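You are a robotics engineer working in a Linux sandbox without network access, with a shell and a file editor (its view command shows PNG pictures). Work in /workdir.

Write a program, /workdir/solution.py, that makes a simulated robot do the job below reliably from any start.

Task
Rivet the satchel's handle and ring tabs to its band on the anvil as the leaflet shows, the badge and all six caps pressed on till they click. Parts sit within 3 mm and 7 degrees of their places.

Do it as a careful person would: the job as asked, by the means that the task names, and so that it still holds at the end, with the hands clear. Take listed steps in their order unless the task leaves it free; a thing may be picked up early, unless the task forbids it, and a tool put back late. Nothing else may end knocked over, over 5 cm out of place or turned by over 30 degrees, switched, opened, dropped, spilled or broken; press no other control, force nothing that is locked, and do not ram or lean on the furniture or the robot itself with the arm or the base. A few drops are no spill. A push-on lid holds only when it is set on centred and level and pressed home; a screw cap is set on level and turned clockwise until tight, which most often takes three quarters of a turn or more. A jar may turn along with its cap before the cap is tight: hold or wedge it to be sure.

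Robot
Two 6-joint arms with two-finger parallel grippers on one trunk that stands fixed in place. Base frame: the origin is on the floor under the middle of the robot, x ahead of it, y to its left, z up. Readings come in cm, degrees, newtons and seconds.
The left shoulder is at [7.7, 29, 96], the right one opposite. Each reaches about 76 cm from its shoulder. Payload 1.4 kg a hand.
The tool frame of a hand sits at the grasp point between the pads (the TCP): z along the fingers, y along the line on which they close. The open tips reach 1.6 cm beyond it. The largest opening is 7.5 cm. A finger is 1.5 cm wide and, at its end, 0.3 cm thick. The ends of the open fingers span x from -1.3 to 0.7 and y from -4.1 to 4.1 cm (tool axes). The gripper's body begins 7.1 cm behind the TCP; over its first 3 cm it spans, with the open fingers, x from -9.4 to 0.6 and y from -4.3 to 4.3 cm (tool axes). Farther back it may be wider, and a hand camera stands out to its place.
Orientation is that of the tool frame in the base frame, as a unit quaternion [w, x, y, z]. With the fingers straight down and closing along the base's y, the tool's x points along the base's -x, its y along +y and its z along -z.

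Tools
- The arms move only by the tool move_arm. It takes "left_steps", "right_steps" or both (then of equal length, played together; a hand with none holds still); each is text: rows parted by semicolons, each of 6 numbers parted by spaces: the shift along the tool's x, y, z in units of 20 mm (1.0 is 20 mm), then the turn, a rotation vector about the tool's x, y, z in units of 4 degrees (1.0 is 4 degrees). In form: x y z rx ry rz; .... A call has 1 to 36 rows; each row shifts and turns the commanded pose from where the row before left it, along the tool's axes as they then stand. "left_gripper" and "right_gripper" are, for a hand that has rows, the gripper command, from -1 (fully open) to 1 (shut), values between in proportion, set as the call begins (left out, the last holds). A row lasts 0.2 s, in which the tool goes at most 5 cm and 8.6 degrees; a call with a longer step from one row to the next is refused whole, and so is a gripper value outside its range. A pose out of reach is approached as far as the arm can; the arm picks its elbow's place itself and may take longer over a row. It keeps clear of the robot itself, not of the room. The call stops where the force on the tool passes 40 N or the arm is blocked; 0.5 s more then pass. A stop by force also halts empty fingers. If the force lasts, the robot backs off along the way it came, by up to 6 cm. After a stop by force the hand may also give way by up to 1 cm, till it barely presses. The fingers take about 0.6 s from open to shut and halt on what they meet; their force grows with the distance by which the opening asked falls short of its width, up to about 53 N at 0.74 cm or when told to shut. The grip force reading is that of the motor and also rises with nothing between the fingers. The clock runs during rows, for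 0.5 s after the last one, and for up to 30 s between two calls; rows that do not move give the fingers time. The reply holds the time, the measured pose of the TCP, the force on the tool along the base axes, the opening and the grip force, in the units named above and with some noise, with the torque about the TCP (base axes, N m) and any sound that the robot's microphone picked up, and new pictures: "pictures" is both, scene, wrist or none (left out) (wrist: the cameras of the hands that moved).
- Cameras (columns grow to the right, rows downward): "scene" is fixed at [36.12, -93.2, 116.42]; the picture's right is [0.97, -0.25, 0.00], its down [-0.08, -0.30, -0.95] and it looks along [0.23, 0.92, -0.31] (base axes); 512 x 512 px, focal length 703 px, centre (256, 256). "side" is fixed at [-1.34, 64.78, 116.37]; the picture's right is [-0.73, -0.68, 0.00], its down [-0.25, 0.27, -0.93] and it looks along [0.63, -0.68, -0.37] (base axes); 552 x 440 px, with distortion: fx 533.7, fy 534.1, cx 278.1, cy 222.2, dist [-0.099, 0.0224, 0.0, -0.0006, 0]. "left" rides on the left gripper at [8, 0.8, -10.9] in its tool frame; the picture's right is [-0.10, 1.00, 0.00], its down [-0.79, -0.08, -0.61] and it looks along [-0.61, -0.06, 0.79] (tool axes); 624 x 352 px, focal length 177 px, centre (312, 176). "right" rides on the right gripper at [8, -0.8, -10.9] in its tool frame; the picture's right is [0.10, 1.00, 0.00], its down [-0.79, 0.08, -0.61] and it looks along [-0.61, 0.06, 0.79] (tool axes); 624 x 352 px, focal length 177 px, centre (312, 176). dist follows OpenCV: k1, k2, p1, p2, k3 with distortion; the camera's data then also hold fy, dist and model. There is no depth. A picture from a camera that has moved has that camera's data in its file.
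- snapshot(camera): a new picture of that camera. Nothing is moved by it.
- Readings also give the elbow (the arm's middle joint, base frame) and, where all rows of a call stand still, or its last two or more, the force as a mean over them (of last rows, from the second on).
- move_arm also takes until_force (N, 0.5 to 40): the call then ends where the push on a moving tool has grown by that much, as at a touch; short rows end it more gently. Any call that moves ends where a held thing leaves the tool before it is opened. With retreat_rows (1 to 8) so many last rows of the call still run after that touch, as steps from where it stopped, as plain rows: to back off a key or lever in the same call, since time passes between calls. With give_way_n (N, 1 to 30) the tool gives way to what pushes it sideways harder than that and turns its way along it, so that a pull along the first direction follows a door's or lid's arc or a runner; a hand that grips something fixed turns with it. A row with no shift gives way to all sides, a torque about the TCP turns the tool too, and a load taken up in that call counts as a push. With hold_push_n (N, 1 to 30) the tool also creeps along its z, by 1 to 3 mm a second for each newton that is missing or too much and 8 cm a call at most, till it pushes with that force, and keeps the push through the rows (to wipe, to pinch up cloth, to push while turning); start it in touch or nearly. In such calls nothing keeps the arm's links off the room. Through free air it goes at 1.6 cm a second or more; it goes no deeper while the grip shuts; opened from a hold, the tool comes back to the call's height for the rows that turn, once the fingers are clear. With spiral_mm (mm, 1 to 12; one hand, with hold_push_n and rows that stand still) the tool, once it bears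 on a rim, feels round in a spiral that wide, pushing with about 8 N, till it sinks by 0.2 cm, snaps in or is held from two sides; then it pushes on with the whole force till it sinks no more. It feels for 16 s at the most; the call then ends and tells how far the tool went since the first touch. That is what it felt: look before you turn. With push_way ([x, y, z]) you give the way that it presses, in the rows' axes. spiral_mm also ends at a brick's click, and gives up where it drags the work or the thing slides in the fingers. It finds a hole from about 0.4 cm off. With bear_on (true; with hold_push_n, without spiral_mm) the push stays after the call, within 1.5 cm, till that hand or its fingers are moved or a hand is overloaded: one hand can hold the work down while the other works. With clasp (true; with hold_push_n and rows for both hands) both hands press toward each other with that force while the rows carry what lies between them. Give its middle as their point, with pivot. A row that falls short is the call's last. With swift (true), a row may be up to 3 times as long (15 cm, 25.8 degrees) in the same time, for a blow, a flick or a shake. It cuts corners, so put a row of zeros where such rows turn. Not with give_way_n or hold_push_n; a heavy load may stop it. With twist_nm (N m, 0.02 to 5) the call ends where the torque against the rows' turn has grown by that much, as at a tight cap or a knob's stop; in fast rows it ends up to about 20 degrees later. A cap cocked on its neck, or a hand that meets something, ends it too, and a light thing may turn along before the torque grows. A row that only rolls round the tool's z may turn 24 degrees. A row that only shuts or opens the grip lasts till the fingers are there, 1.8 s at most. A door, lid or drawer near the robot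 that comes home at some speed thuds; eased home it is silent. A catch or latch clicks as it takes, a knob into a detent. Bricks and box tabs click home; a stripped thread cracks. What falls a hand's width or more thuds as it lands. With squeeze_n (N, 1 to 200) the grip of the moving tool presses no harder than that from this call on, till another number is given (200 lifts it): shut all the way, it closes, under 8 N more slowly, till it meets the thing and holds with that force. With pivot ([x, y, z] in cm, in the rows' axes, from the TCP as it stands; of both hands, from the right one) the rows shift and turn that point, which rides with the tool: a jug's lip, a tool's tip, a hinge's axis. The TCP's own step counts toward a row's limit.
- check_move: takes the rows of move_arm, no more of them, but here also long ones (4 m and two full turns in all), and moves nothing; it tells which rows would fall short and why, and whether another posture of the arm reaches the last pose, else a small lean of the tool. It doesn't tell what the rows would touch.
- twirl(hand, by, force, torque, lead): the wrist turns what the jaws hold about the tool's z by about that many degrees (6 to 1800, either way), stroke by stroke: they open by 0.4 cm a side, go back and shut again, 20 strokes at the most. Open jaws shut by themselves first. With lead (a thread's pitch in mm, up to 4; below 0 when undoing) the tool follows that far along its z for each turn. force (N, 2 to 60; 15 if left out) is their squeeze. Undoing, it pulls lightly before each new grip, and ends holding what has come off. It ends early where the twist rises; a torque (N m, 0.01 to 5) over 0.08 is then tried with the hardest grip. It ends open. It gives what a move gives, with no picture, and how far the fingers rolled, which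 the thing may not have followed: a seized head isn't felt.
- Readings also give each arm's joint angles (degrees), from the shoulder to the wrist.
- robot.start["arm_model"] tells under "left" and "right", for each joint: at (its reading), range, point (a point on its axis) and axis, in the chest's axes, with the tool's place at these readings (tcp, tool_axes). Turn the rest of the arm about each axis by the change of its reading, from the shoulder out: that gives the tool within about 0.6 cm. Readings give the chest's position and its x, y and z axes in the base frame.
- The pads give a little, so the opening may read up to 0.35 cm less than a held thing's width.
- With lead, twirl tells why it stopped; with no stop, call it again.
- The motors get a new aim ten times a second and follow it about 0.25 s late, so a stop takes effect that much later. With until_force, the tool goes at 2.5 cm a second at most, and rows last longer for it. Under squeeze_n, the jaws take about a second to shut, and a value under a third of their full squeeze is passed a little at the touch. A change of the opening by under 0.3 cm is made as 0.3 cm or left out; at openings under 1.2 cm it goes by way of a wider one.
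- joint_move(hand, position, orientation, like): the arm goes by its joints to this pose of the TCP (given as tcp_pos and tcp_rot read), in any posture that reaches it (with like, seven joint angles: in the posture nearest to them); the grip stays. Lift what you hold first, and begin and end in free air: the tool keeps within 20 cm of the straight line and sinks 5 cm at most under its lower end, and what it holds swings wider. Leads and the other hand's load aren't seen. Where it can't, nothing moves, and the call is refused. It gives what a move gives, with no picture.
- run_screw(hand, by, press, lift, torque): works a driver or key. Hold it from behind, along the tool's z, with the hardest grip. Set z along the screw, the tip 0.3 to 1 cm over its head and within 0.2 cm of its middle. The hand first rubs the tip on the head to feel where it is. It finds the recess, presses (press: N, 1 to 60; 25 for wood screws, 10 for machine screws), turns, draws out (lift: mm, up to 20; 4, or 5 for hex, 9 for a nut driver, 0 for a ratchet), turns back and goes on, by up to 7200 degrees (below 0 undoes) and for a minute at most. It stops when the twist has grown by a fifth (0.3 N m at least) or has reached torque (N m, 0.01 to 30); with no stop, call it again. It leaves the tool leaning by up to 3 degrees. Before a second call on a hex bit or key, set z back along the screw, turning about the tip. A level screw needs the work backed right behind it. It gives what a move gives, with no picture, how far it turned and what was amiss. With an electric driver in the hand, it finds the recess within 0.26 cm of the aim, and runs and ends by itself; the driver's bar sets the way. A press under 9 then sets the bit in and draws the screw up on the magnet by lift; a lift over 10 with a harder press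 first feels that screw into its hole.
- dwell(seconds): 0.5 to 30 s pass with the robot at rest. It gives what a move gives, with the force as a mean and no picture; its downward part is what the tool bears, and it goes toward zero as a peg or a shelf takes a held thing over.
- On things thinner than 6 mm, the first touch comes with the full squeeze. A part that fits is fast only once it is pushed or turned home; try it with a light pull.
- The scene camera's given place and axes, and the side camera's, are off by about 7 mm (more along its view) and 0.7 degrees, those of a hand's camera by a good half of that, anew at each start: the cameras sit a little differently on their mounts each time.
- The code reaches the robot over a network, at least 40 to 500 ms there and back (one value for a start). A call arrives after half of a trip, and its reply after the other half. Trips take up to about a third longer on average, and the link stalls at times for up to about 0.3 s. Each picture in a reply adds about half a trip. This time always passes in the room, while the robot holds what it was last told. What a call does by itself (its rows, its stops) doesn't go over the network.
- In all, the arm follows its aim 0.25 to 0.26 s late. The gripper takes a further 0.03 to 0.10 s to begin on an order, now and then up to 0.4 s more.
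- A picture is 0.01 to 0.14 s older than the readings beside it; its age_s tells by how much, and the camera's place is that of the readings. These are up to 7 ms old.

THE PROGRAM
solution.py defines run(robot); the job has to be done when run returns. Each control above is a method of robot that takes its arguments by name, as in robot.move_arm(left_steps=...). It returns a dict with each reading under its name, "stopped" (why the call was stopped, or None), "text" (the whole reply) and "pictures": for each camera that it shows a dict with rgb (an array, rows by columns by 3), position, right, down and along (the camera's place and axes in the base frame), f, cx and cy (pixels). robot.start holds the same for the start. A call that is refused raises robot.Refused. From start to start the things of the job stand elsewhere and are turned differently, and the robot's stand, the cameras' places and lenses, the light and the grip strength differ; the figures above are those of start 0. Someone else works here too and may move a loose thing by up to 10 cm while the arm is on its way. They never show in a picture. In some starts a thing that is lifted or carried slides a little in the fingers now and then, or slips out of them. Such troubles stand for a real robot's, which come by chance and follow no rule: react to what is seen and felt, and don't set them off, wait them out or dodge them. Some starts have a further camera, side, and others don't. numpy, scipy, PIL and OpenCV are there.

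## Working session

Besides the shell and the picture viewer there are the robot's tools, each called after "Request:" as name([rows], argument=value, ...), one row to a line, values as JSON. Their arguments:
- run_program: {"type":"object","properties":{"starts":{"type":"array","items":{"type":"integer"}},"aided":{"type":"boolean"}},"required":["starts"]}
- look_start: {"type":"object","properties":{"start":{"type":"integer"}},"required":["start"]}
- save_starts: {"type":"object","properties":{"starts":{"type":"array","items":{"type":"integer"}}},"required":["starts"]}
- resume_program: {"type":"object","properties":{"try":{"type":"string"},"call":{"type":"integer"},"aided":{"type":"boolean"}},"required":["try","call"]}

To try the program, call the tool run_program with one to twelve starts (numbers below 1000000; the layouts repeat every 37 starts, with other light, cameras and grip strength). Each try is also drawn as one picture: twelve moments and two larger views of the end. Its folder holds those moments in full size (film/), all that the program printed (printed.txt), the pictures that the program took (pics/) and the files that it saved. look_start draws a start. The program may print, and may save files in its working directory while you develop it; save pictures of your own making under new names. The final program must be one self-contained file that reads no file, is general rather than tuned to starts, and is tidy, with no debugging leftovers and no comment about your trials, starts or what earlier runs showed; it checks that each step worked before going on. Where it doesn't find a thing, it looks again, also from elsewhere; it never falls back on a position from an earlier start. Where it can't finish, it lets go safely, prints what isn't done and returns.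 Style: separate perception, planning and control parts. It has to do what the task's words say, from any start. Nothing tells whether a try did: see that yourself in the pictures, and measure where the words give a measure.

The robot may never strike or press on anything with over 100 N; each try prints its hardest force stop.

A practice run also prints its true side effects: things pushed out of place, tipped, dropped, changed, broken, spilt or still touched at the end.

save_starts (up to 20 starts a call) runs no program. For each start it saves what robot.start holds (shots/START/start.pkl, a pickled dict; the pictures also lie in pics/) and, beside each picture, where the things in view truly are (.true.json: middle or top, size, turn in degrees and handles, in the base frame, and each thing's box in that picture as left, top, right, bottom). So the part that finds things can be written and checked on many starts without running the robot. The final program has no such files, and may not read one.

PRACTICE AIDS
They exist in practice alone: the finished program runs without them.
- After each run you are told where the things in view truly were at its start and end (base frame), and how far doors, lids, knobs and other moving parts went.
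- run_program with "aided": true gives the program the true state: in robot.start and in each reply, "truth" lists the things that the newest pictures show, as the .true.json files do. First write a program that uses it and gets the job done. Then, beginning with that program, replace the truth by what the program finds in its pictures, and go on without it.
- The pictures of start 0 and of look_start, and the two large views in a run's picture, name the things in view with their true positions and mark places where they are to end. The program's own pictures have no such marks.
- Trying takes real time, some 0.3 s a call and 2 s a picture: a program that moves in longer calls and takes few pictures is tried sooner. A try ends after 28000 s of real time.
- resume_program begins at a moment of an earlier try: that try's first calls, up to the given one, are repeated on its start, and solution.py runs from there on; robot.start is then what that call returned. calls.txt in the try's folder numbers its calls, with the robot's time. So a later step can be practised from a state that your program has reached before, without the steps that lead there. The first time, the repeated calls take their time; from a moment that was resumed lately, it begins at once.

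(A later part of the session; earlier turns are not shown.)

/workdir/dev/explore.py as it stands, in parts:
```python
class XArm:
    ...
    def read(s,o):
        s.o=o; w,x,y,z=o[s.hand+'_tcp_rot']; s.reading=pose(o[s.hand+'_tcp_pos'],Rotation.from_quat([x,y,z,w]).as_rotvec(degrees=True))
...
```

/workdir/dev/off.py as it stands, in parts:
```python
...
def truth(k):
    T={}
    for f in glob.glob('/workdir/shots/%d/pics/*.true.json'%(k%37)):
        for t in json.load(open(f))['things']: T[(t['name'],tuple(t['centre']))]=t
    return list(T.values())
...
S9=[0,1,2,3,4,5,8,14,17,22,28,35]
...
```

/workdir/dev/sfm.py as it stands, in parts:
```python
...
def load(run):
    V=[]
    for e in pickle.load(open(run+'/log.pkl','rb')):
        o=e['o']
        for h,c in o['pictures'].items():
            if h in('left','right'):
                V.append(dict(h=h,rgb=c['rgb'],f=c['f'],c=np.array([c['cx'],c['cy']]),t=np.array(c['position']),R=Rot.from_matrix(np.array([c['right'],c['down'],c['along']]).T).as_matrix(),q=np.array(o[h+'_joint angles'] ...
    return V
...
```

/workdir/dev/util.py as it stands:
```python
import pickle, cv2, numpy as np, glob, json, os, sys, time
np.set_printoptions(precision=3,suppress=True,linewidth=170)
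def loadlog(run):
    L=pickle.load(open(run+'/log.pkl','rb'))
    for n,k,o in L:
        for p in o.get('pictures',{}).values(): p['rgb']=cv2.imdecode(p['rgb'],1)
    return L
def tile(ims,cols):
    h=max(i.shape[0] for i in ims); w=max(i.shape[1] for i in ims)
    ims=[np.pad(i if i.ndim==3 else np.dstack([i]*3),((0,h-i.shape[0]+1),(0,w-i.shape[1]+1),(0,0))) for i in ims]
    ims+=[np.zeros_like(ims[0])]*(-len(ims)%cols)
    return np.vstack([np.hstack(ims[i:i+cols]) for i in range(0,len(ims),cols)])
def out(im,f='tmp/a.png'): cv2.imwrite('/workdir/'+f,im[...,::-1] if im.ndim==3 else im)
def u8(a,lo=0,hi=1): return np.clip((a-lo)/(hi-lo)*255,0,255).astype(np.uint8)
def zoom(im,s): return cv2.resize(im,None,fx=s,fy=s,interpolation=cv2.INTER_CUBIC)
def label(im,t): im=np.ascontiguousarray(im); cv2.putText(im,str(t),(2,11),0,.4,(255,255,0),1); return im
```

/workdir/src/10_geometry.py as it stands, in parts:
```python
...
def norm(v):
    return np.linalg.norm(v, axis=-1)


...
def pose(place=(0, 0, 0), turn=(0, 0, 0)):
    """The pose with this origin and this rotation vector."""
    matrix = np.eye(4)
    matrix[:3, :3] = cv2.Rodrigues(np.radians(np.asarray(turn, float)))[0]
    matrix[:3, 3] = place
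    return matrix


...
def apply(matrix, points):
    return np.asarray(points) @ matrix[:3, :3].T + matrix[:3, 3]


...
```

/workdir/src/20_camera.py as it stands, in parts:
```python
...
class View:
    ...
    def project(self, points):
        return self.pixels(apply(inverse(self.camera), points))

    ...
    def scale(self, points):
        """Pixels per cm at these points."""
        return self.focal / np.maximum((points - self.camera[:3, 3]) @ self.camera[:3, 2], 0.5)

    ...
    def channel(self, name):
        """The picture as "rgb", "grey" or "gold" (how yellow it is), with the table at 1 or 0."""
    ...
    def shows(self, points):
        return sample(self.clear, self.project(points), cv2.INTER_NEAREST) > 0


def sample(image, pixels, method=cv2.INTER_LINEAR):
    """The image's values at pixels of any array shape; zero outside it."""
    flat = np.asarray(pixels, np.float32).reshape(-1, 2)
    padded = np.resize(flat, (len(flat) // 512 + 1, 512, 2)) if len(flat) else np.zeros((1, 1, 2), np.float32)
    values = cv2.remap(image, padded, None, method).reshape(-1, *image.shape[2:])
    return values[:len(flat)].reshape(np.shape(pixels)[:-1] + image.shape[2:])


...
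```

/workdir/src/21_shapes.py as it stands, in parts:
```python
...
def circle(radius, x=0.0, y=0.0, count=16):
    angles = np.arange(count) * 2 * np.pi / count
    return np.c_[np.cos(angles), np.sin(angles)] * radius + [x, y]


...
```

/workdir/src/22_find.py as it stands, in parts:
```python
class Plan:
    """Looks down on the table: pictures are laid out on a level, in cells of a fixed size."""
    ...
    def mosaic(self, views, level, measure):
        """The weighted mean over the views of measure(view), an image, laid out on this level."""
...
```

View /workdir/tmp/a.png

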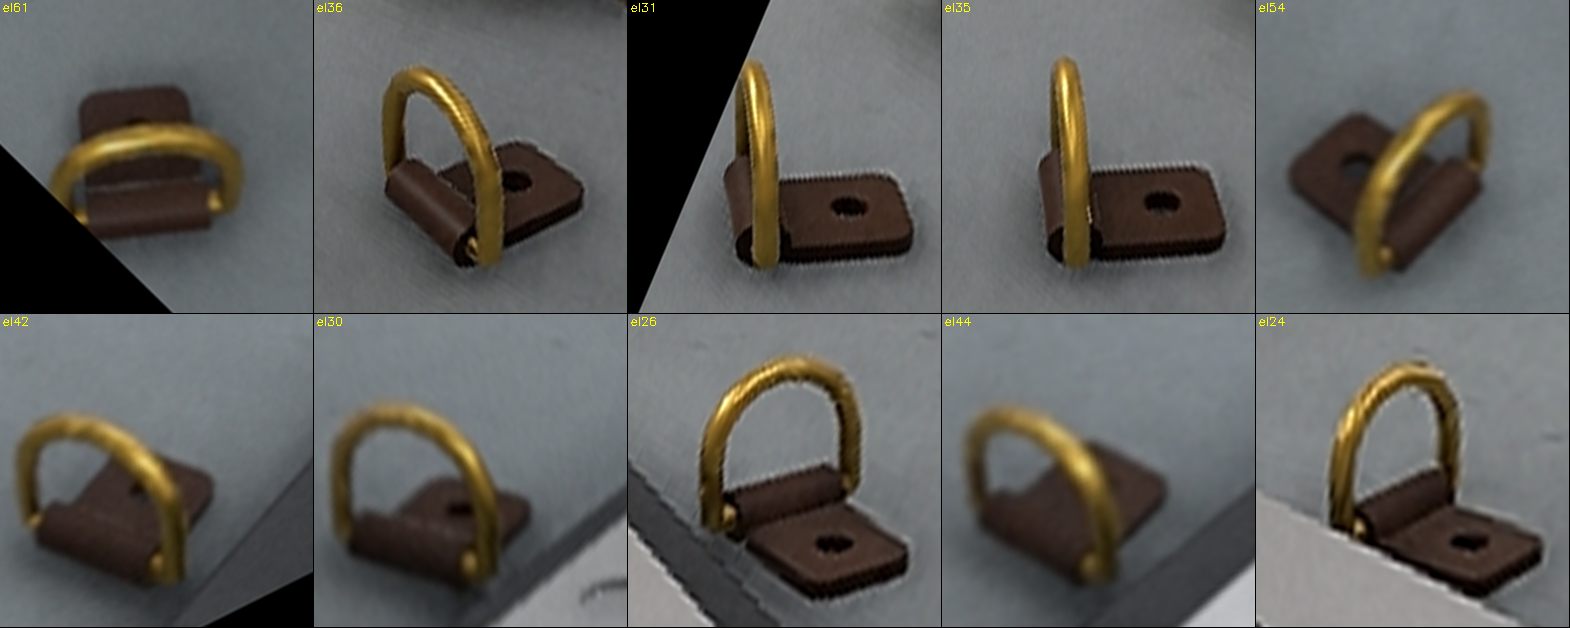

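```bash
cd /workdir; cat > tmp/t.py <<'E'
exec(open('/workdir/dev/off.py').read())
D=pickle.load(open('tmp/D.pkl','rb'))
ims=[]
for k,(A,eyes,V,marks,S) in zip(S9,D):
    if k in(0,1,2,4,5,8,22,35):
        P=Plan(.18); m=np.dstack([P.mosaic(V,74.6,lambda v:v.channel('rgb')[...,c].copy()) for c in range(3)])
        im=u8(m,0,1.9)[::-1].copy()
        for x in range(20,90,10):
            for y in range(-40,61,10): cv2.circle(im,(int((x-14)/.18),int((62-y)/.18)),1,(255,0,0),-1)
        ims.append(label(im,k))
    for v in V: v.channels={}
out(tile(ims,4))
E
python tmp/t.py
```

```text
(no output)
```

View /workdir/tmp/a.png

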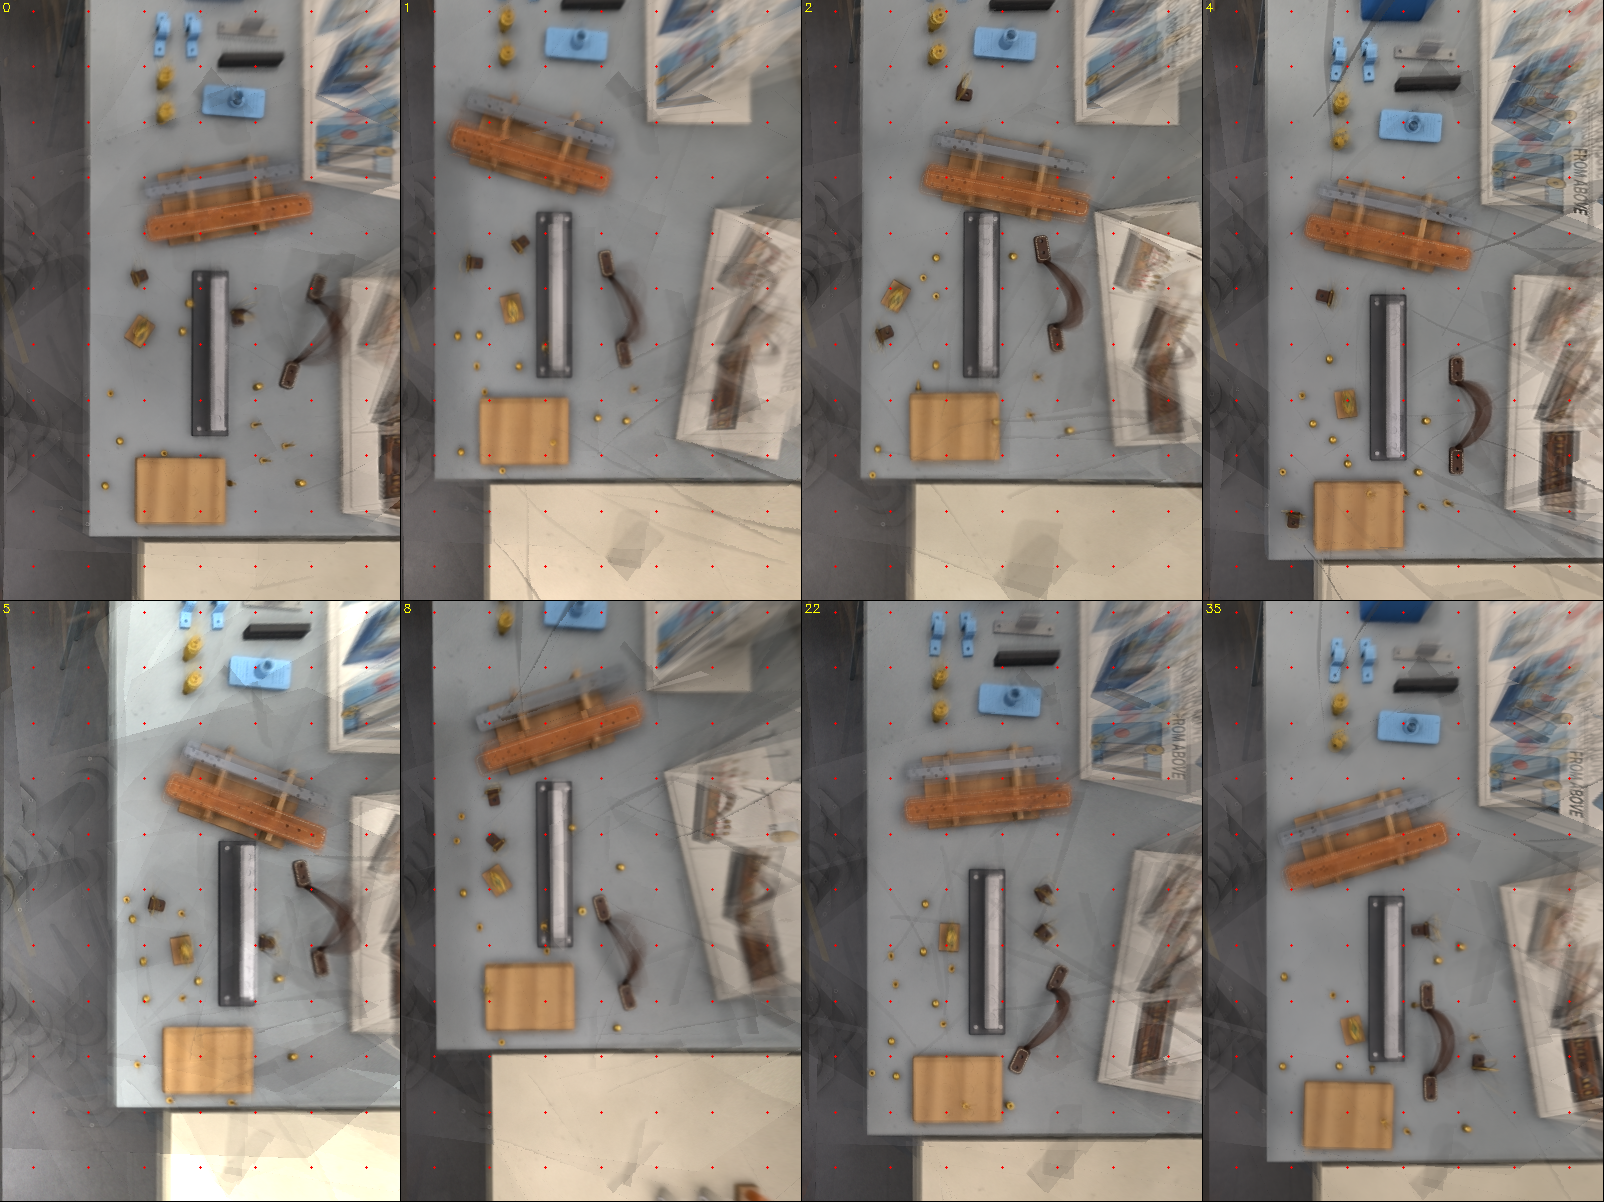

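```bash
cd /workdir
cat > tmp/t.py <<'E'
exec(open('/workdir/dev/off.py').read())
D=pickle.load(open('tmp/D.pkl','rb')); ims=[]
for k,(A,eyes,V,marks,S) in zip(S9,D):
    T=truth(k); G=np.array([m.place for m in marks if sum(s.body is m for s in S)>3])
    P=np.array([t['centre'] for t in T if 'rivet' in t['name']]); off=np.median([G[norm(G-p).argmin()]-p for p in P],0); off[2]=0
    rng=np.random.default_rng(0)
    band=[t for t in T if 'band' in t['name']][0]; strip=[t for t in T if 'strip' in t['name']][0]
    pts={'cap':np.vstack([G[norm(G-t['centre']-off).argmin()]+rng.normal(0,.12,(30,3)) for t in T if 'cap' in t['name'] and t['centre'][2]<74.7]),
     'wood':A.place+[-5.3,-24.8,1.2]+rng.uniform(-4,4,(100,3))*[1,1,0],
     'band':apply(pose(band['centre']+off,band['yaw']*Z),rng.uniform(-1,1,(100,3))*[12,.8,0]),
     'strip':apply(pose(strip['centre']+off,strip['yaw']*Z),rng.uniform(-1,1,(100,3))*[6,.6,0])}
    for h in ('left','right'):
        s=''
        for n,p in pts.items():
            c=np.vstack([sample(v.channel('rgb'),v.project(p))[v.shows(p)&(v.scale(p)>(7 if n!='strip' else 4))] for v in V if v.eye.hand==h])
            if not len(c): continue
            r,g,b=c.T; s+=' %s gr %.2f red %.2f gold %.2f |'%(n,np.median(c.mean(1)),np.median((r-g)/(r+g+.15)),np.median((g-b)/(g+b+.15)))
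        if k in(0,1,3,14,17,35): print(k,h[0],s)
    if k in(1,3,14,17,22,35):
        v=V[12]; r,g,b=v.channel('rgb').transpose(2,0,1); gold=(g-b)/(g+b+.15); red=(r-g)/(r+g+.15)
        ims+=[v.raw[:210],u8(gold-1.15*red,-.2,.35)[:210],u8(red,0,.35)[:210]]
    for v in V: v.channels={}
out(tile(ims,3))
E
python tmp/t.py
```

```text
0 l  cap gr 1.12 red 0.11 gold 0.33 | band gr 0.74 red 0.26 gold 0.27 | strip gr 0.94 red -0.01 gold -0.03 |
0 r  cap gr 1.18 red 0.11 gold 0.35 | wood gr 1.00 red 0.13 gold 0.18 | strip gr 0.82 red 0.00 gold 0.01 |
1 l  cap gr 0.92 red 0.13 gold 0.39 | wood gr 0.98 red 0.14 gold 0.18 | band gr 0.72 red 0.26 gold 0.26 | strip gr 0.95 red -0.00 gold -0.01 |
1 r  cap gr 1.20 red 0.12 gold 0.36 | wood gr 1.04 red 0.13 gold 0.19 | strip gr 0.84 red 0.01 gold 0.01 |
3 l  cap gr 0.88 red 0.12 gold 0.37 | wood gr 1.01 red 0.12 gold 0.18 | band gr 0.73 red 0.25 gold 0.26 | strip gr 0.95 red -0.01 gold -0.01 |
3 r  cap gr 1.17 red 0.11 gold 0.34 | wood gr 1.01 red 0.13 gold 0.18 | strip gr 0.89 red -0.00 gold 0.00 |
14 l  cap gr 0.73 red 0.12 gold 0.41 | band gr 0.76 red 0.25 gold 0.26 | strip gr 1.47 red -0.00 gold -0.00 |
14 r  cap gr 1.06 red 0.10 gold 0.32 | wood gr 0.96 red 0.13 gold 0.18 | strip gr 0.93 red -0.00 gold -0.00 |
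17 l  cap gr 1.08 red 0.10 gold 0.32 | wood gr 0.95 red 0.12 gold 0.18 | band gr 0.76 red 0.25 gold 0.27 | strip gr 0.98 red -0.00 gold -0.01 |
17 r  cap gr 1.06 red 0.08 gold 0.33 | wood gr 0.97 red 0.12 gold 0.17 | band gr 0.82 red 0.23 gold 0.25 | strip gr 0.98 red 0.00 gold 0.01 |
35 l  cap gr 0.97 red 0.12 gold 0.34 | band gr 0.72 red 0.25 gold 0.25 | strip gr 0.98 red -0.01 gold -0.02 |
35 r  cap gr 1.04 red 0.11 gold 0.34 | wood gr 0.95 red 0.13 gold 0.18 | band gr 0.74 red 0.25 gold 0.27 | strip gr 0.98 red -0.00 gold 0.01 |
```

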